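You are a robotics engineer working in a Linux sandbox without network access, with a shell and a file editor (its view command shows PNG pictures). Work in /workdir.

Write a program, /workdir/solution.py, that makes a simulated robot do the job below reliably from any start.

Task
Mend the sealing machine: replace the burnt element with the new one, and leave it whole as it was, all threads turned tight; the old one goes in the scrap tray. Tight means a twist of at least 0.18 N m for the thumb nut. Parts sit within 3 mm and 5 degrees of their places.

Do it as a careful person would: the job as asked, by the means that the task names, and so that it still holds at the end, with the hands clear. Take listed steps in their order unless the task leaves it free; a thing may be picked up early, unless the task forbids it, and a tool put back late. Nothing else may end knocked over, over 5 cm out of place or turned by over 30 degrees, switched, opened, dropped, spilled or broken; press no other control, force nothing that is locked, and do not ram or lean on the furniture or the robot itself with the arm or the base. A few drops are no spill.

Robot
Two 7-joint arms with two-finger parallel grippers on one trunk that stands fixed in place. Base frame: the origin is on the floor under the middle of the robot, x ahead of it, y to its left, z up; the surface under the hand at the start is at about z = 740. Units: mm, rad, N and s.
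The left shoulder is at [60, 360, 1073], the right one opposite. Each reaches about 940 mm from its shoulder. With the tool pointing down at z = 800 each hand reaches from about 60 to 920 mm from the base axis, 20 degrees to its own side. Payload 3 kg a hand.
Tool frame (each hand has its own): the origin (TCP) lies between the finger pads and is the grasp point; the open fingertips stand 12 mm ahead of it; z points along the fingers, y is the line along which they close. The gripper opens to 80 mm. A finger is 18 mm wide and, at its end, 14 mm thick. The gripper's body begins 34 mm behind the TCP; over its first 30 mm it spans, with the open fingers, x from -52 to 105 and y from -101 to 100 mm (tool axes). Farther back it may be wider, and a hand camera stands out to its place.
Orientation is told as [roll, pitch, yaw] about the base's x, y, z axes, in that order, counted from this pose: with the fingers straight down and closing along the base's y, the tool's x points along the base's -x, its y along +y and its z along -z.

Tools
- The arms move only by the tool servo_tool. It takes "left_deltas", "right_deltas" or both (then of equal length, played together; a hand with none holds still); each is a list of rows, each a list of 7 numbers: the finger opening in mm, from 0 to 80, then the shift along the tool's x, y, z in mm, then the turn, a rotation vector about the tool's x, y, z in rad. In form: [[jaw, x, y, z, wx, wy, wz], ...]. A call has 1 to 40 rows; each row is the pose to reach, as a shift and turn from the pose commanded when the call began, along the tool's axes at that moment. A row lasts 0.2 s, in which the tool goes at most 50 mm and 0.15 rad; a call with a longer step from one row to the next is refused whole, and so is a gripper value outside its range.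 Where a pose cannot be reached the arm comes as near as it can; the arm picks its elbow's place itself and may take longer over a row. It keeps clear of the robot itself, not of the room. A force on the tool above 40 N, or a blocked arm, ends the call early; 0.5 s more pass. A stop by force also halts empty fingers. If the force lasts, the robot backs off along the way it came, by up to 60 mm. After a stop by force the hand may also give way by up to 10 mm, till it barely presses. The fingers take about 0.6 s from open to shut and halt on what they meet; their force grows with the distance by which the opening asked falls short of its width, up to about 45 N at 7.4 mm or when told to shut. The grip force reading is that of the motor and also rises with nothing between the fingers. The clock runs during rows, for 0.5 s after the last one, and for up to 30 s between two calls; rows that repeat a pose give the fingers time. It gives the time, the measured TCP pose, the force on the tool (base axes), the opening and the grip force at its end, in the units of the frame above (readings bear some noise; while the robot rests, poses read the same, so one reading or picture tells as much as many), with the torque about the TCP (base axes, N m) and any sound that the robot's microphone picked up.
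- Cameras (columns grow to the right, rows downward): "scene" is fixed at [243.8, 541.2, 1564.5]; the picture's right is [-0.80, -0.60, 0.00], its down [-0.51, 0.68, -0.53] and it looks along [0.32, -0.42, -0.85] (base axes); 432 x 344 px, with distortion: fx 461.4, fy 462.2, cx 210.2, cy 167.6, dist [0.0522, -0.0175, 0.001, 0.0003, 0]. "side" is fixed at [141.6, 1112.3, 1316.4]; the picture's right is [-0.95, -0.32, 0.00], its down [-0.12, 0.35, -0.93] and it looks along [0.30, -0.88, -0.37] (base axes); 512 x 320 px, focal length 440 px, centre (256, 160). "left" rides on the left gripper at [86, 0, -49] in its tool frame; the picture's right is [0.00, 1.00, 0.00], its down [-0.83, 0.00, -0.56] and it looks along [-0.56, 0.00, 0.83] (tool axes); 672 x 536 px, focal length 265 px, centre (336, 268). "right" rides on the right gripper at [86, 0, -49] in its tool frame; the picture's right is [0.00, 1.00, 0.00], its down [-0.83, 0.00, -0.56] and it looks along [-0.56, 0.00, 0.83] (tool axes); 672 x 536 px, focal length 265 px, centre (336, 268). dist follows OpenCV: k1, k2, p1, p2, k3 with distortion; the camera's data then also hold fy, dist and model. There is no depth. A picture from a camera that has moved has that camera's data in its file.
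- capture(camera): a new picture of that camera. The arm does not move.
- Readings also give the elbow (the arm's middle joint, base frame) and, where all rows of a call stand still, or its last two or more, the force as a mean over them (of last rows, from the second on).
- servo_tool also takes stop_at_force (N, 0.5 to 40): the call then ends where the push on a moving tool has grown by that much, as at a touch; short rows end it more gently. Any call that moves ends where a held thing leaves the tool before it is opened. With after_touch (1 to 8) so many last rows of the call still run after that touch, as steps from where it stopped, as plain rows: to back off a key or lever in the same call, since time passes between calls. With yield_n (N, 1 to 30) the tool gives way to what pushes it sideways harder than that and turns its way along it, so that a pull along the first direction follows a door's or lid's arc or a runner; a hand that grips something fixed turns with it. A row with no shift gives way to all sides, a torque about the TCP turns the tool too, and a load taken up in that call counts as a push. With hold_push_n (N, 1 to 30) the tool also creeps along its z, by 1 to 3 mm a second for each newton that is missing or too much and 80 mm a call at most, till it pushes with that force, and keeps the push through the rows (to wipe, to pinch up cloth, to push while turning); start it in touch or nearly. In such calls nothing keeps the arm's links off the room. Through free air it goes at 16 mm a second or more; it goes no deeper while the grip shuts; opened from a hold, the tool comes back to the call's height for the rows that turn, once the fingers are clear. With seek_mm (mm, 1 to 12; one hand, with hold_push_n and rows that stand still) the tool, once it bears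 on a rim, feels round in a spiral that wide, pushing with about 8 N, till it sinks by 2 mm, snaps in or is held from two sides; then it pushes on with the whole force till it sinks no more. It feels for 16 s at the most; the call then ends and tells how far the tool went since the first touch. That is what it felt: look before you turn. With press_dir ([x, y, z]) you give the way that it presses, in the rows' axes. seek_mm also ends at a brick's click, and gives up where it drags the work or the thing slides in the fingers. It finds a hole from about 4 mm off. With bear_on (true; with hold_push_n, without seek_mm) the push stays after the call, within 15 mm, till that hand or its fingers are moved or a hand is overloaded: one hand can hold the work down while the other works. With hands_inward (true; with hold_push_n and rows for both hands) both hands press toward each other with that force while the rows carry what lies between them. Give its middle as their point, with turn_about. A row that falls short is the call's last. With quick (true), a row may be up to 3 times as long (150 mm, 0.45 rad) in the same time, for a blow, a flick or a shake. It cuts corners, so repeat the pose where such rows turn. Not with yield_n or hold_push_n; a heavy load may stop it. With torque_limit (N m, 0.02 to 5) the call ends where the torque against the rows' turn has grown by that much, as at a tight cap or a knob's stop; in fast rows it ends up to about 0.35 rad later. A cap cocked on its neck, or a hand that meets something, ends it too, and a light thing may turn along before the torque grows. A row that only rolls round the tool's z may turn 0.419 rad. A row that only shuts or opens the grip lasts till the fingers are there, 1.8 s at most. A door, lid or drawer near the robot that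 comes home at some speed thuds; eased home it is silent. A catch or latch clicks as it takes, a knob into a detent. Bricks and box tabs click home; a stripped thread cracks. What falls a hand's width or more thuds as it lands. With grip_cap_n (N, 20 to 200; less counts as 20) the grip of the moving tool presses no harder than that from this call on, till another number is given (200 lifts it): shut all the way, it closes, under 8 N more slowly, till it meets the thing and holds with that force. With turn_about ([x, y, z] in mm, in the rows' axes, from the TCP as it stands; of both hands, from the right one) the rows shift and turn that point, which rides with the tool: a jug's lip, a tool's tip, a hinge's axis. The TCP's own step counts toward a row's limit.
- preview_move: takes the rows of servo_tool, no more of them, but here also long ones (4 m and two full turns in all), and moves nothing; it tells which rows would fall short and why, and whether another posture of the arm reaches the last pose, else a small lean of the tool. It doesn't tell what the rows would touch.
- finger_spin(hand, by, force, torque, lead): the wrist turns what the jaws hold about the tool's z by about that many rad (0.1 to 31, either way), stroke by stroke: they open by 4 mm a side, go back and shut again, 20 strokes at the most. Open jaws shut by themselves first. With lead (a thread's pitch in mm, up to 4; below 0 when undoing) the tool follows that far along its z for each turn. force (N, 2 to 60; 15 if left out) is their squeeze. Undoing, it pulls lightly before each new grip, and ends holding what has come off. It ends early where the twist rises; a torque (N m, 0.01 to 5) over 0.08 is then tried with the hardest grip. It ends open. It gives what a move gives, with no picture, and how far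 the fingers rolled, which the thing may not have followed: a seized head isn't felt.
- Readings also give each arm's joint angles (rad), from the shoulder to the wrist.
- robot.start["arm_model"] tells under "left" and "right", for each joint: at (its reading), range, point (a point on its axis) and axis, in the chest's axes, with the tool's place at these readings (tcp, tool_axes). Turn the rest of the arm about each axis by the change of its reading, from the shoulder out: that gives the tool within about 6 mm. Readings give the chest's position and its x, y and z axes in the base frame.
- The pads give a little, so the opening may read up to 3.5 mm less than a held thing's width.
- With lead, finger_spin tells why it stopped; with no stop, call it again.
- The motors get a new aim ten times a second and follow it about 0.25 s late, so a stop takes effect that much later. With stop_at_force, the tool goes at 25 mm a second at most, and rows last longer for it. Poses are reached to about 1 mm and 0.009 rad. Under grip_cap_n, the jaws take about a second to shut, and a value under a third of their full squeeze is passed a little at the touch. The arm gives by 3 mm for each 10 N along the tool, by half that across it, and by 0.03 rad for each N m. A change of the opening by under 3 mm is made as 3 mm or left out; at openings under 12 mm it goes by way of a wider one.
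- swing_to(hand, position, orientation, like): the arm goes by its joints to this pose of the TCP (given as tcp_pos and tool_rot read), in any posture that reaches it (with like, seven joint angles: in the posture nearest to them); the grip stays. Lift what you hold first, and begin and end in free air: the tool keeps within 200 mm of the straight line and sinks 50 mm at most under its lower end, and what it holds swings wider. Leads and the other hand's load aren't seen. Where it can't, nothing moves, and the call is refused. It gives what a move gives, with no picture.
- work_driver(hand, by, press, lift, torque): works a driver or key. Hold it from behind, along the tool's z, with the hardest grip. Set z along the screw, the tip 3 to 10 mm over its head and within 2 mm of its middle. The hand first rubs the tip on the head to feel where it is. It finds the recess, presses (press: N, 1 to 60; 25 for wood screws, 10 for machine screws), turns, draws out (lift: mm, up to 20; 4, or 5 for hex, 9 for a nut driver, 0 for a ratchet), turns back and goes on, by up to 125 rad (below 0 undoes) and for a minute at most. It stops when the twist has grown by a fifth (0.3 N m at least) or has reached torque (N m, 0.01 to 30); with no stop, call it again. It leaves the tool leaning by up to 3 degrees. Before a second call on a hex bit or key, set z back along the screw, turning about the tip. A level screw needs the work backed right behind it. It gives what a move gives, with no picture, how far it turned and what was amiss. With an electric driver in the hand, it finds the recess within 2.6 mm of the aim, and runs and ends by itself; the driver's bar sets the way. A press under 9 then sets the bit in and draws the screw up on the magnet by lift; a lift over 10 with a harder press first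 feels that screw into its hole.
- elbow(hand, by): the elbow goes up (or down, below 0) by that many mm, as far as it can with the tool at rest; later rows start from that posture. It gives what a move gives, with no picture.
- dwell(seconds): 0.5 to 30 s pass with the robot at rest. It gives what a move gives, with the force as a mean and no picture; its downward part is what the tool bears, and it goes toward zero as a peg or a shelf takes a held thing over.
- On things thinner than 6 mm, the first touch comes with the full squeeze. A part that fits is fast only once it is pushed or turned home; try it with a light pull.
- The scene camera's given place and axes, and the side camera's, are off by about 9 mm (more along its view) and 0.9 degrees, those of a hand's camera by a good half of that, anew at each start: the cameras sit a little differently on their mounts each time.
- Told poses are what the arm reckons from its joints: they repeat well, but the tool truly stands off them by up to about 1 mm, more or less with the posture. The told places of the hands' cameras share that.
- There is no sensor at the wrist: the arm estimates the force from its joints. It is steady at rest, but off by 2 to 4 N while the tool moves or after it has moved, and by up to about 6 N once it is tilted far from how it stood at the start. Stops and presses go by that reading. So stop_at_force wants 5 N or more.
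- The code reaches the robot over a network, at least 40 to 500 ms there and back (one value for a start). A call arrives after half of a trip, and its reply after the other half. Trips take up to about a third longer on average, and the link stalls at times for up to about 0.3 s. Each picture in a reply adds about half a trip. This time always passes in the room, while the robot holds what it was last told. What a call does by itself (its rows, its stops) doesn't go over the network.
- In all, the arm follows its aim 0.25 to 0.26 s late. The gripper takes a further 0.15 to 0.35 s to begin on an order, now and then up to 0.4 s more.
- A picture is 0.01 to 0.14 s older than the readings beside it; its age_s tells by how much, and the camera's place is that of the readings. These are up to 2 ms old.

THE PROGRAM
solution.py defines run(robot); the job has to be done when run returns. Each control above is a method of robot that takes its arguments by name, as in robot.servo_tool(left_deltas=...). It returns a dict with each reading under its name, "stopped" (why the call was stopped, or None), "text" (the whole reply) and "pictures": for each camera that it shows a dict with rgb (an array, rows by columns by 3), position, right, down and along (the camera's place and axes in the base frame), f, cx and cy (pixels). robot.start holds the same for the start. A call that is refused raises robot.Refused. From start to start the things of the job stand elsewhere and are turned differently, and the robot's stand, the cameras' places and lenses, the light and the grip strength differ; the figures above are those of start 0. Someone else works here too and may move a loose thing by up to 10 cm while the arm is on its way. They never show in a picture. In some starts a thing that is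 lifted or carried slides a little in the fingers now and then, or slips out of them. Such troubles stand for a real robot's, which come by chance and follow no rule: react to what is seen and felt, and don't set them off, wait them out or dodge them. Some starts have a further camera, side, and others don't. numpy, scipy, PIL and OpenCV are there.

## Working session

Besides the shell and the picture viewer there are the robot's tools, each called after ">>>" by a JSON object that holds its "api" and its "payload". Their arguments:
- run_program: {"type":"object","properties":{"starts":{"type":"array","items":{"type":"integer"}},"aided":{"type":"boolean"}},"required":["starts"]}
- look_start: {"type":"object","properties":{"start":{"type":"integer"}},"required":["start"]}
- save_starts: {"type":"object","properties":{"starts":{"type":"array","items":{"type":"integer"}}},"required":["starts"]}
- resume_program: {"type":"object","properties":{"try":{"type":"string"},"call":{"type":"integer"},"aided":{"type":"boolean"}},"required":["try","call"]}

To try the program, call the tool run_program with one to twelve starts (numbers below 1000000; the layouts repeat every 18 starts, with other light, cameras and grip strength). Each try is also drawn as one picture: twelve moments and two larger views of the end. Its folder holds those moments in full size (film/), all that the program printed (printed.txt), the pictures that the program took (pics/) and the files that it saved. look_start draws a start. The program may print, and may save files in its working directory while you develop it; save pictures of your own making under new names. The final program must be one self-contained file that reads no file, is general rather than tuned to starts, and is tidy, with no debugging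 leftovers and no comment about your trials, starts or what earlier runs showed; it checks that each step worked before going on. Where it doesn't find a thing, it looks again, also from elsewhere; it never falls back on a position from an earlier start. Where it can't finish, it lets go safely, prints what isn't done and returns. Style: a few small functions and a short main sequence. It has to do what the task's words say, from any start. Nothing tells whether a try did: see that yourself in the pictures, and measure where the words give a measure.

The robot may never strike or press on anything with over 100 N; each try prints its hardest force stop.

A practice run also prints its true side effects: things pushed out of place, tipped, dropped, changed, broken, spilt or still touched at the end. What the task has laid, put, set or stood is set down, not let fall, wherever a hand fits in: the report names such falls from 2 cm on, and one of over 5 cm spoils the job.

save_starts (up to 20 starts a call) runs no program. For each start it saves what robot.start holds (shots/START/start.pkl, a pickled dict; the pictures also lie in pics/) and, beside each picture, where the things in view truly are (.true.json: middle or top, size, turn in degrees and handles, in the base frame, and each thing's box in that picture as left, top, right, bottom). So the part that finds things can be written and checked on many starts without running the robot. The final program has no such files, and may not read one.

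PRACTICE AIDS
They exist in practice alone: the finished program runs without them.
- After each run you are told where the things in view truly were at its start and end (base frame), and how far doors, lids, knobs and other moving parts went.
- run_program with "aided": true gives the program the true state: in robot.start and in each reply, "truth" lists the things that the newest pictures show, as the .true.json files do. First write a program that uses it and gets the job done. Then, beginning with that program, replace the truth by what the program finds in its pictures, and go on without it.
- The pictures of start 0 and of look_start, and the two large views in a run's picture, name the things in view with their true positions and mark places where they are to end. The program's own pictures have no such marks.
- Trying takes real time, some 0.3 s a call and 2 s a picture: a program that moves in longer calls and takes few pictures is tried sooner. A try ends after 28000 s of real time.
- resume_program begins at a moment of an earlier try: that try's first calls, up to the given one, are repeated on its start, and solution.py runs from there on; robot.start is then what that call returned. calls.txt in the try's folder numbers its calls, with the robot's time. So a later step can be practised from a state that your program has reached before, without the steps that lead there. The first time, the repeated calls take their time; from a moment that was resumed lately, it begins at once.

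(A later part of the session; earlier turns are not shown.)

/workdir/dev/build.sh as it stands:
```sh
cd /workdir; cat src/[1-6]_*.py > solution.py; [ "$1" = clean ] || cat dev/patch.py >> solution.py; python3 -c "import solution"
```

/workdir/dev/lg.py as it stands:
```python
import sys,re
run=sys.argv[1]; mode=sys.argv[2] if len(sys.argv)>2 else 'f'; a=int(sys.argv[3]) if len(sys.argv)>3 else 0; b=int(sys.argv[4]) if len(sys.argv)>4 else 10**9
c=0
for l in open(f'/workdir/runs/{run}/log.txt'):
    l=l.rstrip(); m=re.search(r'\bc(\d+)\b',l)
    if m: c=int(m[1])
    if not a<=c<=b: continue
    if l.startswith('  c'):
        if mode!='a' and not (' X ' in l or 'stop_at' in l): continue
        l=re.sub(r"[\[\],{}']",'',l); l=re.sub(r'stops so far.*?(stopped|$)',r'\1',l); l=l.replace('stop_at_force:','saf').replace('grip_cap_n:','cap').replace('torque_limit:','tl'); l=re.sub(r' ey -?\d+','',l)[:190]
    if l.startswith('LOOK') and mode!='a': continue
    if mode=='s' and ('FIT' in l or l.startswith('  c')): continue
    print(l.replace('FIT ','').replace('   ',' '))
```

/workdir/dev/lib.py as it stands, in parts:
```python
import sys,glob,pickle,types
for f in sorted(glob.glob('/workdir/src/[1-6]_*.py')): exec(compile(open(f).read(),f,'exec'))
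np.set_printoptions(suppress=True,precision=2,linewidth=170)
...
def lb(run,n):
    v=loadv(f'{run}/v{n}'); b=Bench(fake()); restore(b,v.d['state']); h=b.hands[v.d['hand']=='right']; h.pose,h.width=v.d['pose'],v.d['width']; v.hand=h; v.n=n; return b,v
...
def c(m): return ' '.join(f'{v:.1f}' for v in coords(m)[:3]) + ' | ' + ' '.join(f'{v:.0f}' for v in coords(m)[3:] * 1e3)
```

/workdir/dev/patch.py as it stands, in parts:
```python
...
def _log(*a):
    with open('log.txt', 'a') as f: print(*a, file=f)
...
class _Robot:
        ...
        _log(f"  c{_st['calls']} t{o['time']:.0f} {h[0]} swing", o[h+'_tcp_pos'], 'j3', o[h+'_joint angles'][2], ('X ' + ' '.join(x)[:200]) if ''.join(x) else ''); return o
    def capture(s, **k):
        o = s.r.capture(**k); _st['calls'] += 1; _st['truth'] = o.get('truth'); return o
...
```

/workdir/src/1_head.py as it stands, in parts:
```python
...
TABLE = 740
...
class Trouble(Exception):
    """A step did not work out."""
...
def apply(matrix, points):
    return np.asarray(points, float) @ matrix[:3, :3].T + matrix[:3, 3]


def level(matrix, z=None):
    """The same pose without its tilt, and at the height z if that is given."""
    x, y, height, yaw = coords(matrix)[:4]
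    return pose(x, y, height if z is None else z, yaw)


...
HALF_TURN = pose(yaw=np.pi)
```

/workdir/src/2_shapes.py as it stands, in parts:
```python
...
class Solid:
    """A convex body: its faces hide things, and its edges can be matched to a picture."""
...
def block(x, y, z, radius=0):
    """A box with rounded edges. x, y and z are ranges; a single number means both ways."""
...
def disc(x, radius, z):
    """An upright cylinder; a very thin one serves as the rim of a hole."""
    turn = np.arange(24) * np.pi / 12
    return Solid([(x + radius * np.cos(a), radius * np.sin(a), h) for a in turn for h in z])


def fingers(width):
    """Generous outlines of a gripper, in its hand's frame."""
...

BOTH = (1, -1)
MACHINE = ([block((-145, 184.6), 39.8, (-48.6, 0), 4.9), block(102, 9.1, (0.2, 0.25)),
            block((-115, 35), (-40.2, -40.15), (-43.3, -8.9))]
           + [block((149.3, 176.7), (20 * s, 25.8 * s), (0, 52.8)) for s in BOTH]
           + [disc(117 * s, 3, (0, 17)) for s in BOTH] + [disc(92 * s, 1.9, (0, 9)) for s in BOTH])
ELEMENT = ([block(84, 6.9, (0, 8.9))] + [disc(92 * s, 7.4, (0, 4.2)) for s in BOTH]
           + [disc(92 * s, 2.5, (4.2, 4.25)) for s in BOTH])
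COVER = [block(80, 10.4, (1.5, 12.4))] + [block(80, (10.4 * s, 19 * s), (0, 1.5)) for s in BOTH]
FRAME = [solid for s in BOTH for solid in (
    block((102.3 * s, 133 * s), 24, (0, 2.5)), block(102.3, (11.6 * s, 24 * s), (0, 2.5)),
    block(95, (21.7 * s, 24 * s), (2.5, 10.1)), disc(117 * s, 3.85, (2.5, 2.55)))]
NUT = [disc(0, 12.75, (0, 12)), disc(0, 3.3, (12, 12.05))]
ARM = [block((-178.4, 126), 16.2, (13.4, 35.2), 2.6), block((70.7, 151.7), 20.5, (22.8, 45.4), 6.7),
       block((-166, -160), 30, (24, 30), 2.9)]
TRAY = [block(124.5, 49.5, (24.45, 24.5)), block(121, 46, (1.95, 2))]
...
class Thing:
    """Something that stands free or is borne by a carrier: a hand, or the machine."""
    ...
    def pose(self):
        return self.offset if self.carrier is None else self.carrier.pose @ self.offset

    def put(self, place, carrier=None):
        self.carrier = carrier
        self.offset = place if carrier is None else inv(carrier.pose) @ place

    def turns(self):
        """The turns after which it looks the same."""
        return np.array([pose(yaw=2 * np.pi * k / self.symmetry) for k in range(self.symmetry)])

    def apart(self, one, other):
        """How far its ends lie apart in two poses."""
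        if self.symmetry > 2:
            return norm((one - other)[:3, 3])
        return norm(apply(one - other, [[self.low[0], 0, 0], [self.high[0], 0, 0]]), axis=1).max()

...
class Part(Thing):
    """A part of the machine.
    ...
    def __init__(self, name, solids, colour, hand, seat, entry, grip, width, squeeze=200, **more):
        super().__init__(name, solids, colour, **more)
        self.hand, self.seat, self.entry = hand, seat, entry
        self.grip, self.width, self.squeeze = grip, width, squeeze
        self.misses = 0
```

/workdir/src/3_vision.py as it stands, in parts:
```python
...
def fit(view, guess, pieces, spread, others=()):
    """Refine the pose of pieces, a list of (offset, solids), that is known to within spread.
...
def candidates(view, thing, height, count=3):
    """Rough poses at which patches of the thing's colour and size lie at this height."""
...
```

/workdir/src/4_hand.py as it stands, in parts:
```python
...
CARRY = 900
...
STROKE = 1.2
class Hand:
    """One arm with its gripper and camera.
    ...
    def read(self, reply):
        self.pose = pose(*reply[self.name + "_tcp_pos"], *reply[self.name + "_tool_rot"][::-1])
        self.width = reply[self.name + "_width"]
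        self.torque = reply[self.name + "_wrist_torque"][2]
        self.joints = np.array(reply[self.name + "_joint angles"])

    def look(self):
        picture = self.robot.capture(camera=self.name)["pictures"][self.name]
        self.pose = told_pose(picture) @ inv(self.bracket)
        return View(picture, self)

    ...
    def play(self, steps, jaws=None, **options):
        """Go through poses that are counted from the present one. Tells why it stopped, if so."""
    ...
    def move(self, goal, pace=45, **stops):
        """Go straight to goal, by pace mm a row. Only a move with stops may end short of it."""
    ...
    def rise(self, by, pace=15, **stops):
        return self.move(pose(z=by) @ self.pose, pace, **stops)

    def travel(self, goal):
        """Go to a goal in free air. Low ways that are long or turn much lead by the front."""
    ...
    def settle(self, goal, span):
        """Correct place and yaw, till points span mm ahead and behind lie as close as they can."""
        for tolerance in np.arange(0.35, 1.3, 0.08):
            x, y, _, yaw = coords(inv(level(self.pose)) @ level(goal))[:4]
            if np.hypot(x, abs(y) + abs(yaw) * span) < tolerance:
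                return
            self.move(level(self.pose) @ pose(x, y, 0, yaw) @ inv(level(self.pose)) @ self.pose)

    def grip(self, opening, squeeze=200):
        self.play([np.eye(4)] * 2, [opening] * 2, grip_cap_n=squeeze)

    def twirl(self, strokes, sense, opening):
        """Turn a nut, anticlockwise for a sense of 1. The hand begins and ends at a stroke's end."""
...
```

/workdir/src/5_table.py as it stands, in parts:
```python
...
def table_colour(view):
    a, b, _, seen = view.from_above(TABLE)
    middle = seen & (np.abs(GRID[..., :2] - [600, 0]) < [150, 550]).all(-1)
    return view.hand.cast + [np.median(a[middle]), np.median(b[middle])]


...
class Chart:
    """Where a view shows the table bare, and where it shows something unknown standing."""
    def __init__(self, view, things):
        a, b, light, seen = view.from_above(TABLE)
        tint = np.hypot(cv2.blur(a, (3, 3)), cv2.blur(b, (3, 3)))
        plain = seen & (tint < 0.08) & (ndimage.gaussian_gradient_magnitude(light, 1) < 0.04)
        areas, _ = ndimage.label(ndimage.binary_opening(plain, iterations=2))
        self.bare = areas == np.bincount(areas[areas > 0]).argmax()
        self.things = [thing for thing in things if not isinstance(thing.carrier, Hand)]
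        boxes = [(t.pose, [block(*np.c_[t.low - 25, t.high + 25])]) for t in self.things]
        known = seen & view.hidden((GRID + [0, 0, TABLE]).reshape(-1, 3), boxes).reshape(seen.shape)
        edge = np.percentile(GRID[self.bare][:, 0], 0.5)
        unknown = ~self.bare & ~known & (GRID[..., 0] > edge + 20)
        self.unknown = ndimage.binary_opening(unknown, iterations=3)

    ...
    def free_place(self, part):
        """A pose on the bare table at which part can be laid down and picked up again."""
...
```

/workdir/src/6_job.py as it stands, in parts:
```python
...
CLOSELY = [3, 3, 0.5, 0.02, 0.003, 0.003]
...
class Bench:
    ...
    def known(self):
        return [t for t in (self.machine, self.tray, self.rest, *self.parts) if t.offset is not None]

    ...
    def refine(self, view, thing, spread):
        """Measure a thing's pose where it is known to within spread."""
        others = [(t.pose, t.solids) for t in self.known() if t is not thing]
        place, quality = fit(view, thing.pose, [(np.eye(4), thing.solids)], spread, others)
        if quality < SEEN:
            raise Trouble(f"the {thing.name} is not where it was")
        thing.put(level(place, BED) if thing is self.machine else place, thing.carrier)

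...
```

View /workdir/v.png

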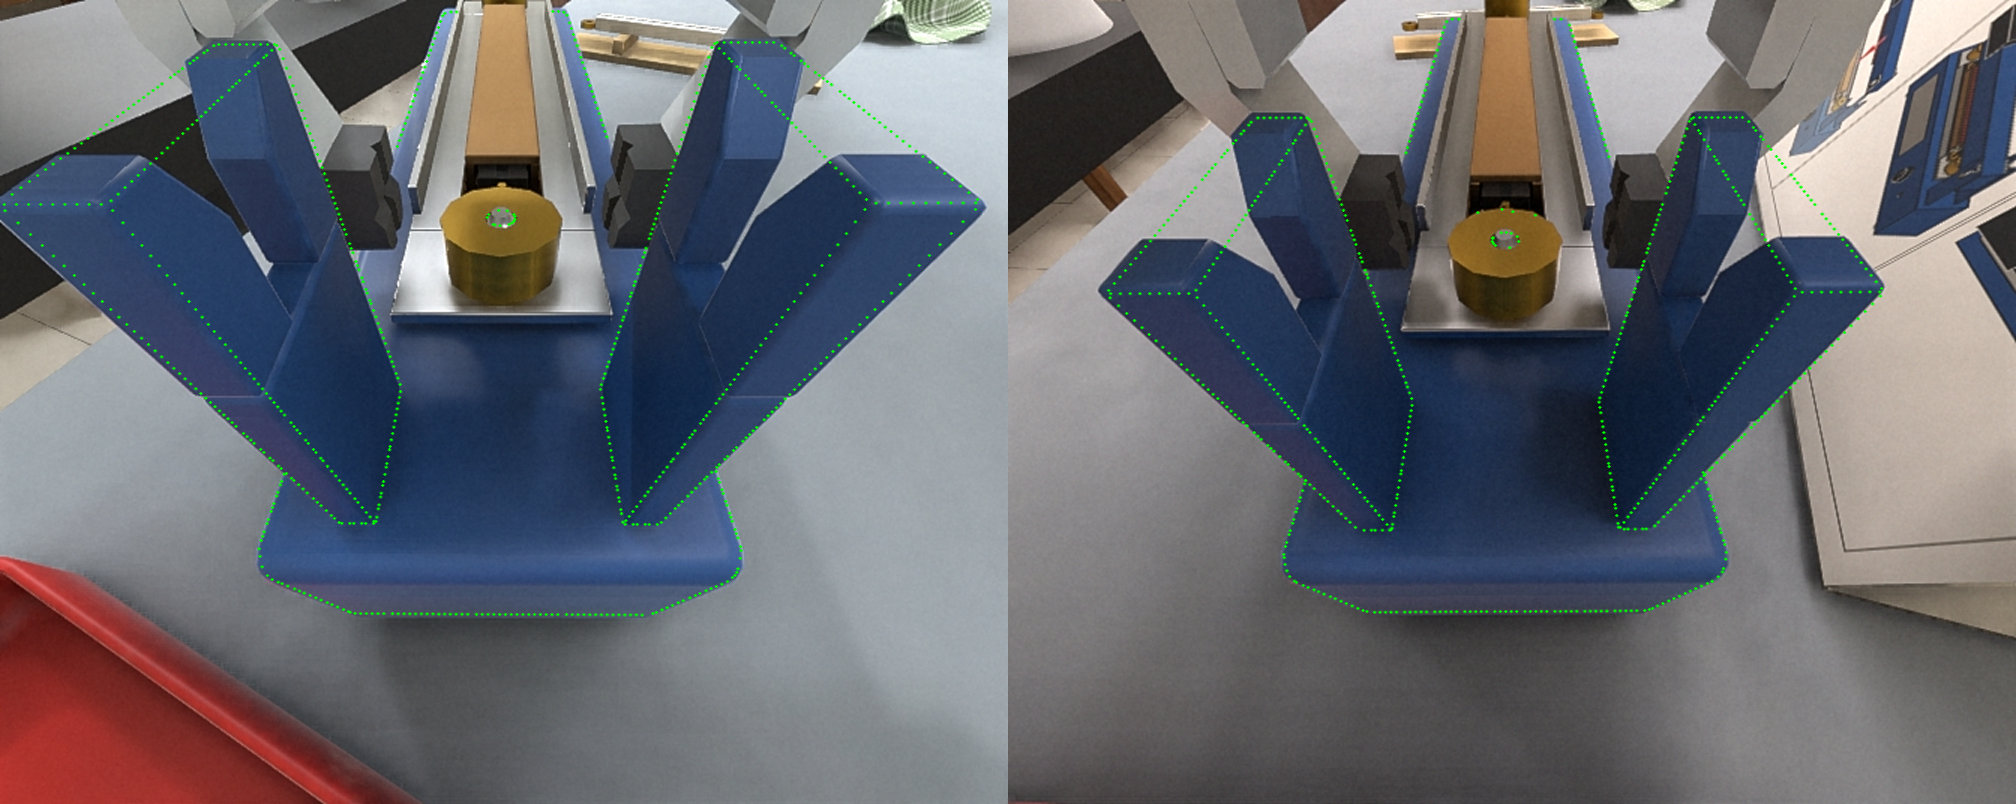

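```bash
cd /workdir && python3 - <<'E'
import sys; sys.path.insert(0,'dev')
from lib import *
b,v=lb('019_start1',19)
M=b.machine.pose; b.refine(v,b.machine,CLOSELY) if 0 else None
M=fit(v,M,[(np.eye(4),MACHINE)],CLOSELY,[(t.pose,t.solids) for t in b.known() if t is not b.machine])[0]
C=inv(M)@v.camera
def un(px,py,y):
    u=(1008-1-px+.5)/1.5-.5; w=(804-1-py+.5)/1.5-.5
    d=C[:3,:3]@np.r_[(np.array([u,w])-v.centre)/v.focal,1]; y=np.sign(d[1])*y; t=(y-C[1,3])/d[1]; return C[:3,3]+t*d
for p in [(848,157),(757,215),(700,322),(678,262),(724,158),(733,55),(873,205),(720,43),(725,393)]: print(p,un(*p,20))
for p in [(152,157),(229,215),(293,318),(312,262),(268,158),(268,55),(108,205),(277,43),(265,393)]: print(p,un(*p,20))
E
```

```text
(848, 157) [172.97  20.    53.45]
(757, 215) [168.04  20.    47.24]
(700, 322) [168.26  20.    36.54]
(678, 262) [159.23  20.    36.75]
(724, 158) [159.64  20.    47.53]
(733, 55) [154.    20.    53.03]
(873, 205) [176.6   20.    52.76]
(720, 43) [150.52  20.    52.97]
(725, 393) [176.51  20.    36.21]
(152, 157) [171.21 -20.    52.65]
(229, 215) [167.73 -20.    47.  ]
(293, 318) [167.37 -20.    36.03]
(312, 262) [159.51 -20.    36.84]
(268, 158) [158.86 -20.    47.16]
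(268, 55) [151.43 -20.    52.41]
(108, 205) [176.12 -20.    52.42]
(277, 43) [148.76 -20.    52.6 ]
(265, 393) [176.18 -20.    35.45]
```

```bash
cd /workdir && python3 - <<'E'
import re
def sub(f,a,b):
    s=open(f).read(); assert s.count(a)==1,(f,a,s.count(a)); open(f,'w').write(s.replace(a,b))
f='src/2_shapes.py'
sub(f,'''BOTH = (1, -1)
MACHINE = ([block((-145, 184.6), 39.8, (-48.6, 0), 4.9), block(102, 9.1, (0.2, 0.25)),
            block((-115, 35), (-40.2, -40.15), (-43.3, -8.9))]
           + [block((149.3, 176.7), (20 * s, 25.8 * s), (0, 52.8)) for s in BOTH]
           + [disc(117 * s, 3, (0, 17)) for s in BOTH] + [disc(92 * s, 1.9, (0, 9)) for s in BOTH])''',
'''BOTH = (1, -1)
PRONG = (4.3, 36.3), (4.3, 47.2), (9.2, 52.8), (13.7, 52.8), (13.7, 36.3)
MACHINE = ([block((-145, 184.6), 39.8, (-48.6, 0), 4.9), block(102, 9.1, (0.2, 0.25)),
            block((-115, 35), (-40.2, -40.15), (-43.3, -8.9))]
           + [block((149.3, 176.7), (20 * s, 25.8 * s), (0, 36.3)) for s in BOTH]
           + [Solid([(163 + x * end, y * s, z) for x, z in PRONG for y in (20, 25.8)])
              for s in BOTH for end in BOTH]
           + [disc(117 * s, 3, (0, 17)) for s in BOTH] + [disc(92 * s, 1.9, (0, 9)) for s in BOTH])''')
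sub(f,"        self.misses = 0\n","")
f='src/4_hand.py'
sub(f,'''    def grip(self, opening, squeeze=200):''','''    def feel_in(self):
        """Press down lightly and feel round, till what is held sinks into its place."""
        self.play([np.eye(4)] * 2, hold_push_n=8, seek_mm=3)

    def grip(self, opening, squeeze=200):''')
s=open(f).read().rstrip()+'''

    def wrench(self, torque):
        """Give a nut a last short turn and let go. Tells whether the twist rose to torque."""
        reply = self.robot.finger_spin(hand=self.name, by=0.7, force=45, torque=torque, lead=1)
        self.read(reply)
        self.jaw = self.width
        return "twist" in str(reply["stopped"])
'''
open(f,'w').write(s)
f='src/5_table.py'
sub(f,'''        boxes = [(t.pose, [block(*np.c_[t.low - 25, t.high + 25])]) for t in self.things]
''','''        margins = [25 if thing in self.things else 3 for thing in things]
        boxes = [(t.pose, [block(*np.c_[t.low - m, t.high + m])]) for t, m in zip(things, margins)]
''')
E
cat > src/6_job.py <<'E'


# ---------------------------------------------------------------- the job

BED = 798
THREAD = 6
TIGHT = 0.25
SEEN, SURE = 0.4, 0.6
ROUGHLY = [20, 20, 10, 0.08, 0.015, 0.015]
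CLOSELY = [3, 3, 0.5, 0.02, 0.003, 0.003]
PERCHED = [4, 4, 6, 0.03, 0.06, 0.02]
IN_HAND = [8, 1, 5, 0.01, 0.1, 0.01]


def persist(action, *arguments, tries=8):
    """Call action, and again when it meets with trouble."""
    for left in reversed(range(tries)):
        try:
            return action(*arguments)
        except Trouble as trouble:
            if not left:
                raise
            print(f"Trying again: {trouble}.")


class Bench:
    """The two hands, and all that is known of the things before them."""

    def __init__(self, robot):
        self.hands = left, right = Hand(robot, "left", 1), Hand(robot, "right", -1)
        self.machine = Thing("machine", MACHINE, "blue", BED, symmetry=1)
        self.tray = Thing("scrap tray", TRAY, "red")
        self.rest = Thing("spares rest", [block(110, 25, (0, 16))], "orange")
        self.arm = Part("press arm", ARM, "blue and black", right, pose(z=13, yaw=np.pi), 30,
                        pose(-5, 0, 25), 32, symmetry=1)
        self.nuts = [Part("thumb nut", NUT, "brass", hand, pose(x, 0, 5 + THREAD, yaw), 10,
                          pose(z=14.5), 24.6, symmetry=8)
                     for hand, x, yaw in ((right, 117, np.pi), (left, -117, 0))]
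        self.frame = Part("clamp frame", FRAME, "steel", left, pose(z=2), 19, pose(-28, 0, 14), 47.6)
        self.cover = Part("tape cover", COVER, "orange", left, pose(), 12, pose(z=16), 20.7, 20)
        self.old = Part("burnt element", ELEMENT, "dark", right, HALF_TURN, 14, pose(z=14.5), 13.3, 20)
        self.new = Part("new element", ELEMENT, "white", left, pose(), 14, pose(-12, 0, 14.5), 13.3, 20,
                        height=TABLE + 16)
        self.parts = [self.arm, *self.nuts, self.frame, self.cover, self.old, self.new]
        for part in self.parts[:-1]:
            part.carrier, part.offset = self.machine, part.seat @ pose(z=-THREAD * (part in self.nuts))
        self.chart = None

    def known(self):
        return [t for t in (self.machine, self.tray, self.rest, *self.parts) if t.offset is not None]

    def borne_by(self, carrier):
        return [part for part in self.parts if part.carrier is carrier]

    def pieces(self, thing):
        """Offsets and solids of thing and of the parts that it bears."""
        return [(np.eye(4), thing.solids)] + [(part.offset, part.solids) for part in self.borne_by(thing)]

    # ------------------------------------------------------------ finding things

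    def spot(self, view, thing):
        """Look for a free-standing thing where it was, and then all over the picture."""
        held = [(part.pose, part.solids) for part in self.borne_by(view.hand)]
        spread = np.array(ROUGHLY) * ([1, 1, 1, 1, 1, 1] if thing is self.machine else [1, 0.6, 0.2, 1, 1, 1])

        def match(guess):
            return fit(view, guess, self.pieces(thing), spread, held)

        guesses, best = candidates(view, thing, thing.height), (None, 0)
        if thing.offset is not None:
            best = match(thing.pose)
            if thing is self.machine:
                guesses = (guess for guess in guesses if guess[:, 0] @ thing.pose[:, 0] > 0)
        if best[1] < SURE:
            best = max([best, *map(match, guesses)], key=itemgetter(1))
        if best[1] < SEEN:
            return False
        place = level(best[0], BED) if thing is self.machine else best[0]
        before = place if thing.offset is None else thing.pose
        thing.put(max(place @ thing.turns(), key=lambda turned: turned[:, 0] @ before[:, 0]))
        return True

    def refine(self, view, thing, *spreads):
        """Measure a thing's pose. A later, wider spread counts only where it fits clearly better."""
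        others = [(t.pose, t.solids) for t in self.known() if t is not thing]
        found, best = None, SEEN
        for spread in spreads:
            place, quality = fit(view, thing.pose, [(np.eye(4), thing.solids)], spread, others)
            if quality > best:
                found, best = place, quality + 0.12
        if found is not None:
            thing.put(level(found, BED) if thing is self.machine else found, thing.carrier)
        return found is not None

    def measure(self, view, thing):
        if not self.refine(view, thing, *([CLOSELY] if thing is self.machine else [CLOSELY, PERCHED])):
            raise Trouble(f"the {thing.name} is not where it was")

    def search(self, hand, thing):
        """Look for thing from high up, from one place after another."""
        lookouts = [hand.home, pose(386, 120 * hand.side, 1110), pose(560, 300 * hand.side, 1080),
                    pose(520, 120 * hand.side, 1080, -0.6 * hand.side)]
        for lookout in lookouts[1:] + lookouts[:1] if thing is self.machine else lookouts:
            hand.travel(lookout)
            view = hand.look()
            if self.spot(view, thing):
                return view
        raise Trouble(f"the {thing.name} is not to be seen")

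    def locate(self, hand, thing, stand):
        """Find thing from close by. stand is where the hand looks from, in the thing's frame."""
        for _ in range(4):
            expected = thing.pose
            hand.travel(level(expected @ stand, CARRY))
            view = hand.look()
            if not self.spot(view, thing):
                self.search(hand, thing)
            elif thing.apart(expected, thing.pose) < 25:
                self.refine(view, thing, CLOSELY if thing is self.machine else PERCHED)
                return view
        raise Trouble(f"the {thing.name} is not seen clearly")

    def calibrate(self, hand):
        """Find how the camera truly sits, from views of the machine from opposite sides."""
        machine, marks = self.machine, [[117, 0, 0], [-117, 0, 0], [0, 60, 0], [0, -60, 0]]
        views = [self.search(hand, machine)]
        for yaw in np.pi / 2, -np.pi / 2:
            hand.move(machine.pose @ pose(z=127, yaw=yaw))
            views.append(hand.look())
            if not self.spot(views[-1], machine):
                raise Trouble("the machine is not where it was")

        def mismatch(values):
            mount, place = pose(*values[:6]), machine.pose @ pose(*values[6:8], 0, values[8])
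            gaps = [weight * apply(view.told @ mount @ sight - place, marks).ravel()
                    for view, sight, weight in zip(views, sights, (0.3, 1, 1))]
            return np.r_[np.concatenate(gaps), values[:6] / [20, 20, 20, 0.03, 0.03, 0.03]]

        for spread in ROUGHLY, [2, 2, 2, 0.01, 0.005, 0.005]:
            sights = [inv(v.camera) @ fit(v, machine.pose, self.pieces(machine), spread)[0] for v in views]
            result = least_squares(mismatch, np.zeros(9), x_scale="jac")
            hand.mount = pose(*result.x[:6])
            machine.put(machine.pose @ pose(*result.x[6:8], 0, result.x[8]))
        if np.abs(result.fun[:-6]).max() > 1.5:
            hand.mount = np.eye(4)
            raise Trouble("the views of the machine do not agree")

    def survey(self):
        self.withdraw()
        for hand, thing in zip(self.hands, (self.new, self.tray)):
            hand.cast = table_colour(hand.look())
            persist(self.calibrate, hand)
            self.search(hand, thing)
            hand.travel(hand.home)
        self.rest.put(level(self.new.pose, TABLE))

    # ------------------------------------------------------------ handling parts

    def withdraw(self):
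        for hand in self.hands:
            if norm(hand.pose - hand.home) > 10:
                hand.travel(hand.home)
            if hand.jaw < 80 and not self.borne_by(hand):
                hand.grip(80)

    def holds(self, part):
        """Whether part is in the fingers. One that has slipped out is to be sought below them."""
        if part.carrier is part.hand and abs(part.hand.width - part.width) > 4:
            part.put(level(part.pose, TABLE))
        return part.carrier is part.hand

    def check_hold(self, part, view):
        """Make sure that part is in the fingers, and measure how it lies in them."""
        if not self.holds(part):
            raise Trouble(f"the {part.name} is not in the fingers")
        self.refine(view, part, IN_HAND)

    def grasp_pose(self, part):
        """The hand's pose on a part. A nut is always gripped at the height of its thread's end."""
        grasp = part.pose @ part.grip
        if part.carrier is self.machine:
            return level(grasp, max(grasp[2, 3], BED + (part.seat @ part.grip)[2, 3]))
        return level(grasp)

    def reach_for(self, part):
        """Bring the open fingers round a part."""
        hand, stand = part.hand, part.grip @ pose(40 * (part in self.nuts))
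        if part.carrier is self.machine:
            self.measure(self.locate(hand, self.machine, part.seat @ stand), part)
        else:
            places = part.pose @ part.turns()
            room = np.minimum(self.chart.room(hand, places @ part.grip), 20)
            part.put(places[(room + 15 * (np.arange(len(room)) == 0)).argmax()])
            self.locate(hand, part, stand)
        grasp = self.grasp_pose(part)
        hand.jaw = part.width + 20
        hand.move(level(grasp, max(grasp[2, 3] + 40, CARRY - 20)))
        hand.move(pose(z=38) @ grasp, 20)
        hand.move(grasp, 4, stop_at_force=8)
        self.measure(hand.look(), part.carrier or part)
        if norm((hand.pose - self.grasp_pose(part))[:3, 3]) > 4:
            raise Trouble(f"the fingers did not get round the {part.name}")
        hand.settle(self.grasp_pose(part), 40)

    def take(self, part):
        hand = part.hand
        self.reach_for(part)
        if part in self.nuts and part.carrier is self.machine:
            self.unscrew(part)
        else:
            hand.grip(0, part.squeeze)
        if abs(hand.width - part.width) > 4:
            hand.grip(part.width + 20)
            raise Trouble(f"the fingers missed the {part.name}")
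        part.put(hand.pose @ inv(part.grip), hand)
        hand.rise(part.entry, 2)
        hand.rise(CARRY - hand.pose[2, 3])
        self.check_hold(part, hand.look())

    def lower(self, part, place, carrier=None):
        """Set part down from just above place, and let go of it once it rests there."""
        hand = part.hand
        hand.settle(place @ inv(part.offset), part.high[0])
        touched = hand.rise((place - part.pose)[2, 3] - 6, 1, stop_at_force=6)
        if carrier and (part.pose - place)[2, 3] > 2.5:
            hand.feel_in()
        if not self.holds(part) or not touched or (part.pose - place)[2, 3] > 2.5:
            hand.rise(part.entry, 4)
            raise Trouble(f"the {part.name} does not go down")
        hand.grip(part.width + 10, part.squeeze)
        part.put(place, carrier)

    def lay(self, part, place):
        hand = part.hand
        hand.travel(level(place @ inv(part.offset), CARRY))
        self.check_hold(part, hand.look())
        if hand.move(pose(z=12) @ place @ inv(part.offset), 5, stop_at_force=10):
            raise Trouble(f"something is in the way of the {part.name}")
        self.lower(part, place)
        hand.rise(CARRY - hand.pose[2, 3])
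        self.measure(hand.look(), part)

    def unscrew(self, nut):
        """Turn a nut till a light pull lifts it. It stays in the fingers."""
        hand, opening = nut.hand, nut.width + 10
        start = self.grasp_pose(nut) @ pose(yaw=STROKE / 2)
        strokes = int((nut.seat - nut.offset)[2, 3] * 2 * np.pi / STROKE) + 2
        for _ in range(8):
            hand.grip(opening)
            hand.move(start)
            hand.settle(start, 0)
            hand.twirl(strokes, 1, opening)
            before = hand.pose
            hand.rise(3, 1, stop_at_force=12)
            if (hand.pose - before)[2, 3] > 1.6:
                return
            strokes = 3
        hand.grip(opening)
        raise Trouble("a thumb nut does not come off")

    def tighten(self, nut):
        """Run a nut down its thread, and on till it resists."""
        hand, opening = nut.hand, nut.width + 10
        middle, strokes = self.grasp_pose(nut), int(THREAD * 2 * np.pi / STROKE)
        for _ in range(8):
            hand.move(middle @ pose(yaw=-STROKE / 2))
            hand.settle(middle @ pose(yaw=-STROKE / 2), 0)
            hand.twirl(strokes, -1, opening)
            hand.grip(opening)
            hand.move(middle @ pose(yaw=0.4))
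            if hand.wrench(TIGHT):
                nut.offset = nut.seat @ pose(z=-THREAD)
                return
            strokes = 2
        raise Trouble("a thumb nut does not get tight")

    # ------------------------------------------------------------ the steps

    def prepare(self, part):
        """Clear the bench of both hands and chart the table on the side of the part's hand."""
        self.holds(part)
        self.withdraw()
        self.chart = Chart(part.hand.look(), self.known())

    def park(self, part):
        self.prepare(part)
        if not self.holds(part):
            self.take(part)
        self.lay(part, self.chart.free_place(part))

    def scrap(self, part):
        hand, spots = part.hand, np.array([t @ pose(x, 0, 4) for x in (0, 12, -12) for t in self.tray.turns()])

        def room(grip):
            return np.minimum(self.chart.room(hand, self.tray.pose @ spots @ grip), 30)

        self.prepare(part)
        if not self.holds(part):
            part.grip = max((pose(x, 0, 14.5) for x in (0, 30, -30, 65)), key=lambda grip: room(grip).max())
            self.take(part)
        self.locate(hand, self.tray, spots[room(part.grip).argmax()] @ pose(part.grip[0, 3], 60))
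        self.lay(part, level(self.tray.pose, TABLE) @ spots[room(part.grip).argmax()])

    def refit(self, part):
        hand, machine = part.hand, self.machine
        if not self.holds(part):
            self.prepare(part)
            self.take(part)
        self.check_hold(part, self.locate(hand, machine, pose(y=-70) @ part.seat @ part.grip))
        aside = pose(0, -38 * (part not in (self.arm, *self.nuts)), part.entry + 8)
        hand.move(level(machine.pose @ aside @ part.seat @ inv(part.offset), CARRY))
        hand.move(machine.pose @ aside @ part.seat @ inv(part.offset), 10)
        view = hand.look()
        self.check_hold(part, view)
        self.measure(view, machine)
        hand.move(machine.pose @ pose(z=part.entry + 4) @ part.seat @ inv(part.offset), 10)
        self.lower(part, machine.pose @ part.seat, machine)
        if part in self.nuts:
            self.tighten(part)
        expected = part.offset
        hand.rise(CARRY - hand.pose[2, 3])
        self.measure(self.locate(hand, machine, pose(y=-30) @ part.seat @ part.grip), part)
        if part.apart(expected, part.offset) > 2.5:
            raise Trouble(f"the {part.name} does not sit right")

    def finish(self):
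        """Put down whatever is still in the fingers, and take the hands away."""
        for part in self.parts:
            if self.holds(part):
                persist(self.park, part)
        self.withdraw()


def run(robot):
    bench = Bench(robot)
    fittings = [bench.arm, *bench.nuts, bench.frame, bench.cover]
    steps = [(bench.park, part) for part in fittings] + [(bench.scrap, bench.old)]
    steps += [(bench.refit, part) for part in [bench.new, *fittings[::-1]]]
    try:
        bench.survey()
        while steps:
            persist(*steps[0])
            steps.pop(0)
    except (Trouble, robot.Refused) as trouble:
        print(f"Stopped: {trouble}. Not done:", ", ".join(f"{s.__name__} the {p.name}" for s, p in steps))
    try:
        bench.finish()
    except (Trouble, robot.Refused) as trouble:
        print(f"The hands are not clear: {trouble}.")
E
python3 - <<'E'
s=open('/workdir/dev/patch.py').read()
s=s.replace('''    def capture(s, **k):''','''    def finger_spin(s, **k):
        o = s.r.finger_spin(**k); _st['calls'] += 1; h = k['hand']
        x = [l for l in o['text'].split('\\n') if not l.startswith(('left', 'right', 'chest', 'time'))]
        _log(f"  c{_st['calls']} t{o['time']:.0f} {h[0]} spin", o[h+'_tcp_pos'], o[h+'_tool_rot'][2], 'X ' + ' '.join(x)[:200]); return o
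    def capture(s, **k):''')
open('/workdir/dev/patch.py','w').write(s)
E
sh dev/build.sh && python3 - <<'E'
import sys; sys.path.insert(0,'/workdir/dev')
from lib import *
for run in ('019_start1','019_start14','019_start4','019_start0'):
  for n in (18,19):
    b,v=lb(run,n); p,q=fit(v,b.machine.pose,[(np.eye(4),MACHINE)],CLOSELY,[(t.pose,t.solids) for t in b.known() if t is not b.machine]); print(run,n,v.d['hand'],v.d['pose'][2,3].round(),round(q,2),c(p))
E
```

```text
019_start1 18 right 899.0 0.51 462.7 -60.5 798.2 | -1144 -1 -0
019_start1 19 right 823.0 0.41 462.7 -61.1 798.4 | -1143 1 1
019_start14 18 right 900.0 0.62 574.1 33.4 798.1 | -1514 -1 -0
019_start14 19 right 823.0 0.45 574.0 33.2 798.3 | -1515 -1 2
019_start4 18 right 900.0 0.67 667.2 65.5 798.1 | -2316 -1 -0
019_start4 19 right 824.0 0.49 666.9 65.3 798.2 | -2315 1 0
019_start0 18 right 899.0 0.56 573.4 32.9 797.8 | -2034 -0 -1
019_start0 19 right 823.0 0.5 573.5 32.8 798.1 | -2035 -1 -1
```

```bash
cd /workdir && cat > dev/ed.py <<'E'
def sub(f,a,b):
    f='/workdir/src/'+{'1':'1_head','2':'2_shapes','3':'3_vision','4':'4_hand','5':'5_table','6':'6_job'}[str(f)]+'.py'
    s=open(f).read(); assert s.count(a)==1,(f,a,s.count(a)); open(f,'w').write(s.replace(a,b))
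E
python3 - <<'E'
import sys; sys.path.insert(0,'/workdir/dev')
from ed import sub
sub(6,"SEEN, SURE = 0.4, 0.6","FAINT, SEEN, SURE = 0.3, 0.42, 0.6")
sub(6,"found, best = None, SEEN","found, best = None, FAINT if thing is self.machine else SEEN")
sub(6,"self.measure(hand.look(), part.carrier or part)","self.measure(hand.look(), part if part in self.nuts else part.carrier or part)")
E
sh dev/build.sh
```

```text
(no output)
```

>>> {"api": "run_program", "payload": {"starts": [0,1,4,14], "aided": true}}

```text
start 0: the program ran to its end; ended at 387 s after 138 calls; force stops 0; side effects: none; picture: runs/021_start0/film.png
truly, at the start (base frame, mm): sealing machine middle [559.0, 18.0, 795.0], turned -116.0 degrees; new element middle [471.0, 330.0, 760.0], turned -15.0 degrees; tape cover middle [574.0, 33.0, 804.0], turned -116.0 degrees; clamp frame middle [574.0, 33.0, 805.0], turned -116.0 degrees; press arm middle [568.0, 22.0, 834.0], turned -116.0 degrees; thumb nut middle [626.0, 138.0, 809.0], turned -116.0 degrees; thumb nut middle [522.0, -71.0, 809.0], turned -116.0 degrees; burnt element middle [574.0, 33.0, 802.0], turned -116.0 degrees; scrap tray top [545.0, -248.0, 744.0], turned 90.0 degrees; spares rest middle [471.0, 330.0, 748.0], turned -105.0 degrees; scrap tray middle [545.0, -248.0, 752.0], turned -90.0 degrees; leaflet middle [834.0, 22.0, 873.0], turned -89.0 degrees
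truly, at the end (base frame, mm): sealing machine middle [559.0, 18.0, 795.0], turned -117.0 degrees; new element middle [471.0, 330.0, 760.0], turned -15.0 degrees; tape cover middle [573.0, 33.0, 804.0], turned -117.0 degrees; clamp frame middle [574.0, 34.0, 806.0], turned -117.0 degrees; press arm middle [579.0, -390.0, 763.0], turned -180.0 degrees; thumb nut middle [626.0, 138.0, 809.0], turned -116.0 degrees; thumb nut middle [520.0, -71.0, 815.0], turned 57.0 degrees; burnt element middle [574.0, 33.0, 802.0], turned -117.0 degrees; scrap tray top [545.0, -248.0, 744.0], turned 90.0 degrees; spares rest middle [471.0, 330.0, 748.0], turned -105.0 degrees; scrap tray middle [545.0, -248.0, 752.0], turned -90.0 degrees
Trying again: the right hand did not get through.
Trying again: the right hand did not get through.
Trying again: the right hand did not get through.
Trying again: the right hand did not get through.
Trying again: the right hand did not get through.
Trying again: the right hand did not get through.
Trying again: the right hand did not get through.
Stopped: the right hand did not get through. Not done: park the thumb nut, park the thumb nut, park the clamp frame, park the tape cover, scrap the burnt element, refit the new element, refit the tape cover, refit the clamp frame, refit the thumb nut, refit the thumb nut, refit the press arm

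start 1: the program ran to its end; ended at 1573 s after 643 calls; force stops 0; side effects: mend arm is still touched; picture: runs/021_start1/film.png
truly, at the start (base frame, mm): sealing machine middle [467.0, -80.0, 795.0], turned -66.0 degrees; new element middle [507.0, 235.0, 760.0], turned -3.0 degrees; tape cover middle [464.0, -60.0, 804.0], turned -66.0 degrees; clamp frame middle [464.0, -60.0, 805.0], turned -66.0 degrees; press arm middle [469.0, -71.0, 834.0], turned -66.0 degrees; thumb nut middle [417.0, 47.0, 809.0], turned -66.0 degrees; thumb nut middle [512.0, -166.0, 809.0], turned -66.0 degrees; burnt element middle [464.0, -60.0, 802.0], turned -66.0 degrees; scrap tray top [544.0, -316.0, 744.0], turned 90.0 degrees; spares rest middle [507.0, 235.0, 748.0], turned -93.0 degrees; scrap tray middle [544.0, -316.0, 752.0], turned -90.0 degrees; leaflet middle [824.0, -21.0, 873.0], turned -103.0 degrees
truly, at the end (base frame, mm): sealing machine middle [460.0, -84.0, 795.0], turned -63.0 degrees; new element middle [456.0, -64.0, 802.0], turned 117.0 degrees; tape cover middle [457.0, -67.0, 804.0], turned -63.0 degrees; clamp frame middle [457.0, -64.0, 806.0], turned -63.0 degrees; press arm middle [378.0, -340.0, 1110.0], turned -180.0 degrees; thumb nut middle [404.0, 41.0, 808.0], turned 46.0 degrees; thumb nut middle [509.0, -168.0, 812.0], turned 65.0 degrees; burnt element middle [543.0, -312.0, 748.0], turned 180.0 degrees; scrap tray top [544.0, -316.0, 744.0], turned 90.0 degrees; scrap tray middle [544.0, -316.0, 752.0], turned -90.0 degrees; spares rest middle [507.0, 235.0, 748.0], turned -93.0 degrees
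Trying again: the machine is not where it was.
Trying again: the fingers did not get round the press arm.
Trying again: the fingers did not get round the press arm.
Trying again: the machine is not to be seen.
Trying again: the machine is not to be seen.
Trying again: the machine is not seen clearly.
Trying again: the right hand did not get through.
Trying again: the right hand did not get through.
Stopped: the right hand did not get through. Not done: refit the press arm
Trying again: there is no room for the press arm.
Trying again: there is no room for the press arm.
Trying again: there is no room for the press arm.
Trying again: there is no room for the press arm.
Trying again: there is no room for the press arm.
Trying again: there is no room for the press arm.
Trying again: there is no room for the press arm.
The hands are not clear: there is no room for the press arm.

start 4: the program ran to its end; ended at 1260 s after 487 calls; force stops 1, the hardest at 40 N; side effects: mend nut1 on the floor; picture: runs/021_start4/film.png
truly, at the start (base frame, mm): sealing machine middle [648.0, 54.0, 795.0], turned -133.0 degrees; new element middle [670.0, 373.0, 760.0], turned -21.0 degrees; tape cover middle [666.0, 65.0, 804.0], turned -133.0 degrees; clamp frame middle [666.0, 65.0, 805.0], turned -133.0 degrees; press arm middle [657.0, 55.0, 834.0], turned -133.0 degrees; thumb nut middle [746.0, 151.0, 809.0], turned -133.0 degrees; thumb nut middle [587.0, -21.0, 809.0], turned -133.0 degrees; burnt element middle [666.0, 65.0, 802.0], turned -133.0 degrees; scrap tray top [650.0, -236.0, 744.0], turned 78.0 degrees; scrap tray middle [650.0, -236.0, 752.0], turned -102.0 degrees; spares rest middle [670.0, 373.0, 748.0], turned -111.0 degrees
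truly, at the end (base frame, mm): sealing machine middle [653.0, 54.0, 795.0], turned -132.0 degrees; new element middle [671.0, 64.0, 802.0], turned 47.0 degrees; tape cover middle [670.0, 65.0, 804.0], turned -133.0 degrees; clamp frame middle [670.0, 66.0, 807.0], turned -132.0 degrees; press arm middle [730.0, -401.0, 763.0], turned 176.0 degrees; thumb nut middle [749.0, 151.0, 808.0], turned -17.0 degrees; thumb nut middle [383.0, -340.0, 6.0], turned -65.0 degrees; burnt element middle [655.0, -240.0, 748.0], turned -12.0 degrees; scrap tray top [650.0, -236.0, 744.0], turned 78.0 degrees
Trying again: the fingers were stopped at the nut.
Trying again: the thumb nut is not where it was.
Trying again: the thumb nut is not where it was.
Trying again: the thumb nut is not where it was.
Trying again: the thumb nut is not where it was.
Trying again: the thumb nut is not where it was.
Trying again: the thumb nut is not where it was.
Stopped: the thumb nut is not where it was. Not done: refit the thumb nut, refit the press arm

start 14: the program ran to its end; ended at 1438 s after 556 calls; force stops 0; side effects: mend arm is still touched; picture: runs/021_start14/film.png
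truly, at the start (base frame, mm): sealing machine middle [568.0, 13.0, 795.0], turned -87.0 degrees; new element middle [552.0, 357.0, 760.0], turned 15.0 degrees; tape cover middle [573.0, 33.0, 804.0], turned -87.0 degrees; clamp frame middle [573.0, 33.0, 805.0], turned -87.0 degrees; press arm middle [573.0, 20.0, 834.0], turned -87.0 degrees; thumb nut middle [566.0, 150.0, 809.0], turned -87.0 degrees; thumb nut middle [579.0, -83.0, 809.0], turned -87.0 degrees; burnt element middle [573.0, 33.0, 802.0], turned -87.0 degrees; scrap tray top [506.0, -242.0, 744.0], turned 91.0 degrees; scrap tray middle [506.0, -242.0, 752.0], turned -89.0 degrees; spares rest middle [552.0, 357.0, 748.0], turned -75.0 degrees; leaflet middle [810.0, 47.0, 873.0], turned -102.0 degrees
truly, at the end (base frame, mm): sealing machine middle [565.0, 13.0, 795.0], turned -85.0 degrees; new element middle [569.0, 33.0, 802.0], turned -85.0 degrees; tape cover middle [569.0, 31.0, 804.0], turned -85.0 degrees; clamp frame middle [568.0, 34.0, 806.0], turned -85.0 degrees; press arm middle [378.0, -340.0, 1108.0], turned 180.0 degrees; thumb nut middle [560.0, 150.0, 808.0], turned 50.0 degrees; thumb nut middle [579.0, -84.0, 812.0], turned 171.0 degrees; burnt element middle [508.0, -244.0, 748.0], turned 1.0 degrees; scrap tray top [506.0, -242.0, 744.0], turned 91.0 degrees; scrap tray middle [506.0, -242.0, 752.0], turned -89.0 degrees; spares rest middle [552.0, 357.0, 748.0], turned -75.0 degrees
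Trying again: the machine is not where it was.
Trying again: the machine is not where it was.
Trying again: the machine is not where it was.
Trying again: the machine is not where it was.
Trying again: the machine is not where it was.
Trying again: the machine is not where it was.
Trying again: the machine is not where it was.
Stopped: the machine is not where it was. Not done: refit the press arm
Trying again: there is no room for the press arm.
Trying again: there is no room for the press arm.
Trying again: there is no room for the press arm.
Trying again: there is no room for the press arm.
Trying again: there is no room for the press arm.
Trying again: there is no room for the press arm.
Trying again: there is no room for the press arm.
The hands are not clear: there is no room for the press arm.
```

```bash
cd /workdir; python3 dev/lg.py 021_start0 a 75 112 | cut -c1-230
```

```text
  c75 t142 r n3  521.0 -70.6 823.0 1.11 -0.002 0.004 w 45.1 F 0.4 0.5 1.1 Tz -0.07 j3 0.112
  c76 t143 r n3  521.7 -69.9 823.0 1.101 -0.002 0.003 w 45.1 F 0.0 -0.4 0.4 Tz -0.13 j3 0.11
  c77 t144 r n2 cap 200 521.8 -70.2 823.1 1.101 -0.002 0.003 w 35.0 F 1.1 -0.1 -0.4 Tz -0.07 j3 0.11
  c78 t146 r n7  521.8 -70.8 823.6 1.702 0.0 0.002 w 35.0 F 0.7 -0.2 0.8 Tz -0.28 j3 0.223
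  c79 t147 r n3  521.8 -70.8 823.7 1.702 0.0 0.002 w 35.0 F 0.7 -0.2 0.8 Tz -0.28 j3 0.223
  c80 t148 r n3  521.1 -70.1 823.8 1.71 0.0 0.002 w 35.0 F 1.2 0.3 0.2 Tz 0.08 j3 0.225
  c81 t149 r n3  521.2 -70.1 823.8 1.71 0.0 0.002 w 35.0 F 1.2 0.4 0.1 Tz 0.08 j3 0.225
  c82 t163 r n40 cap 200 520.8 -70.3 823.9 1.705 -0.002 0.005 w 24.4 F 0.1 0.5 -0.1 Tz -0.36 j3 0.215
  c83 t177 r n40 cap 200 520.6 -70.4 824.1 1.707 0.003 0.005 w 24.6 F 0.2 0.0 0.2 Tz -0.12 j3 0.218
  c84 t191 r n40 cap 200 520.1 -69.1 823.3 1.707 0.003 0.004 w 24.4 F -1.1 3.0 0.0 Tz -0.04 j3 0.225
  c85 t205 r n40 cap 200 520.1 -69.3 823.5 1.707 0.0 0.003 w 24.8 F -1.5 3.6 0.2 Tz -0.06 j3 0.211
  c86 t218 r n40 cap 200 520.0 -69.5 823.6 1.71 -0.002 0.002 w 24.6 F -2.3 2.3 0.1 Tz -0.09 j3 0.225
  c87 t232 r n40 cap 200 520.0 -69.5 823.6 1.712 0.001 0.002 w 24.8 F -2.4 2.8 0.3 Tz -0.03 j3 0.204
  c88 t247 r n40 cap 200 520.5 -69.9 823.5 1.712 0.004 0.009 w 24.6 F -3.9 1.4 1.1 Tz -0.13 j3 0.215
  c89 t258 r n32 cap 200 520.5 -70.1 823.5 1.709 0.0 0.005 w 24.4 F -1.4 1.6 0.2 Tz -0.07 j3 0.223
  c90 t260 r n6 saf 12 520.9 -70.5 825.8 1.703 -0.002 0.005 w 24.4 F -1.5 2.7 -0.8 Tz -0.03 j3 0.225
  c91 t262 r n8  521.6 -70.4 836.2 1.7 0.0 0.003 w 0.0 F 0.7 1.0 -1.0 Tz -0.13 j3 0.232 X stopped in row 8 (right hand): the held thing left the tool; the commanded pose is now the measured 
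!! TROUBLE take the right hand did not get through
 -> take right 0.0 0.0 -14.5 | -0 0 0
!! TROUBLE park the right hand did not get through
 -> park right 0.0 0.0 -14.5 | -0 0 0
== park thumb nut c91 t262 cpu21
  c92 t264 r n7  521.6 -70.0 900.6 1.702 0.0 0.003 w 0.0 F 1.5 0.7 0.1 Tz -0.08 j3 0.274
  c93 t265 r swing 521.9 -70.4 900.5 j3 0.047
  c94 t267 r n7  429.8 -250.0 900.5 1.7 -0.002 0.003 w 0.0 F 0.7 0.5 0.1 Tz -0.04 j3 -0.063
  c95 t270 r n15  385.1 -339.1 1109.9 0.001 -0.002 -0.003 w 0.0 F -0.6 0.2 -0.8 Tz -0.21 j3 0.103
  c96 t272 r n2 cap 200 385.1 -339.1 1109.9 0.001 -0.002 -0.003 w 79.6 F -0.6 0.1 -0.9 Tz -0.21 j3 0.103
LOOK v20 c97 right 385.4 -339.0 1110.1 | 2 -2 -4
== take thumb nut c97 t272 cpu21
  c98 t276 r n15  430.8 -250.2 899.9 1.697 0.0 0.002 w 79.6 F 0.9 0.5 0.9 Tz -0.04 j3 -0.082
  c99 t278 r n8  515.3 -30.3 900.2 1.704 -0.002 -0.002 w 79.6 F 0.2 -0.2 -1.1 Tz -0.16 j3 0.087
LOOK v21 c100 right 514.5 -29.9 900.4 | 1703 -1 -4
 v21 thumb nut s20 q0.19 at 512.0 -49.1 740.1 | 1701 0 -0  d 22.4 6.7 0.1 | 1 0 -0
 v21 thumb nut s20 q0.20 at 511.6 -61.2 739.9 | 0 -0 0  d -4.4 -13.2 -0.1 | 0 -0 0
 v21 thumb nut s20 q0.34 at 540.7 -19.0 740.1 | 1 0 -0  d 6.7 5.0 0.1 | 1 0 -0
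 v21 thumb nut s20 q0.25 at 539.5 315.2 740.2 | -0 -0 0  d -15.5 3.2 0.2 | -0 -0 0
  c101 t281 r n8  430.7 -250.7 900.5 1.702 -0.002 -0.004 w 79.6 F 0.9 0.6 -1.1 Tz -0.16 j3 -0.047
  c102 t284 r n15  386.9 -339.4 1110.5 0.0 0.002 -0.004 w 79.6 F 0.8 0.1 -1.0 Tz -0.1 j3 0.089
LOOK v22 c103 right 386.9 -339.3 1110.5 | -1 2 -3
 v22 thumb nut s20 q0.00 at 521.2 -67.3 740.0 | 1700 0 0  d 3.1 -0.0 0.0 | -0 0 0
 v22 thumb nut s20 q0.53 at 685.9 221.5 740.3 | -0 -0 -0  d 4.9 5.5 0.3 | -0 -0 -0
 v22 thumb nut s20 q0.55 at 562.9 -20.9 740.0 | 0 -0 -0  d 1.9 0.1 0.0 | 0 -0 -0
 v22 thumb nut s20 q0.57 at 967.2 294.3 740.0 | 0 -0 0  d 1.2 0.3 0.0 | 0 -0 0
  c104 t288 r n14  429.6 -249.4 899.6 1.569 0.005 0.0 w 79.6 F 0.2 0.6 -0.3 Tz -0.01 j3 -0.063
  c105 t292 r n20  733.8 83.0 900.5 1.574 0.0 0.0 w 79.6 F 0.6 0.3 0.6 Tz -0.15 j3 0.059
!! TROUBLE take the right hand did not get through
 -> take None 967.2 294.3 740.0 | 1571 -0 -0
!! TROUBLE park the right hand did not get through
 -> park None 967.2 294.3 740.0 | 1571 -0 -0
== park thumb nut c105 t292 cpu22
  c106 t295 r n13  429.8 -250.0 900.3 1.574 0.0 0.0 w 79.6 F 2.7 2.6 0.7 Tz -0.08 j3 -0.024
  c107 t299 r n14  386.2 -340.6 1109.9 0.001 0.0 -0.002 w 79.6 F 0.1 -0.5 0.2 Tz -0.09 j3 0.087
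LOOK v23 c108 right 386.4 -340.6 1110.0 | 2 -0 -2
== take thumb nut c108 t299 cpu23
  c109 t303 r n14  429.6 -248.5 900.1 1.569 -0.007 0.0 w 79.6 F 0.7 0.7 1.0 Tz -0.06 j3 -0.072
  c110 t306 r n20  734.2 82.2 898.3 1.569 0.0 0.001 w 79.6 F 0.1 0.9 0.1 Tz -0.1 j3 0.033
!! TROUBLE take the right hand did not get through
 -> take None 967.2 294.3 740.0 | 1571 -0 -0
!! TROUBLE park the right hand did not get through
 -> park None 967.2 294.3 740.0 | 1571 -0 -0
== park thumb nut c110 t306 cpu23
  c111 t310 r n13  430.3 -250.4 900.2 1.569 0.0 0.001 w 79.6 F 0.4 1.4 -0.8 Tz -0.18 j3 -0.033
  c112 t313 r n14  385.9 -339.6 1109.9 -0.002 0.0 0.002 w 79.6 F 0.6 0.7 0.0 Tz -0.08 j3 0.066
```

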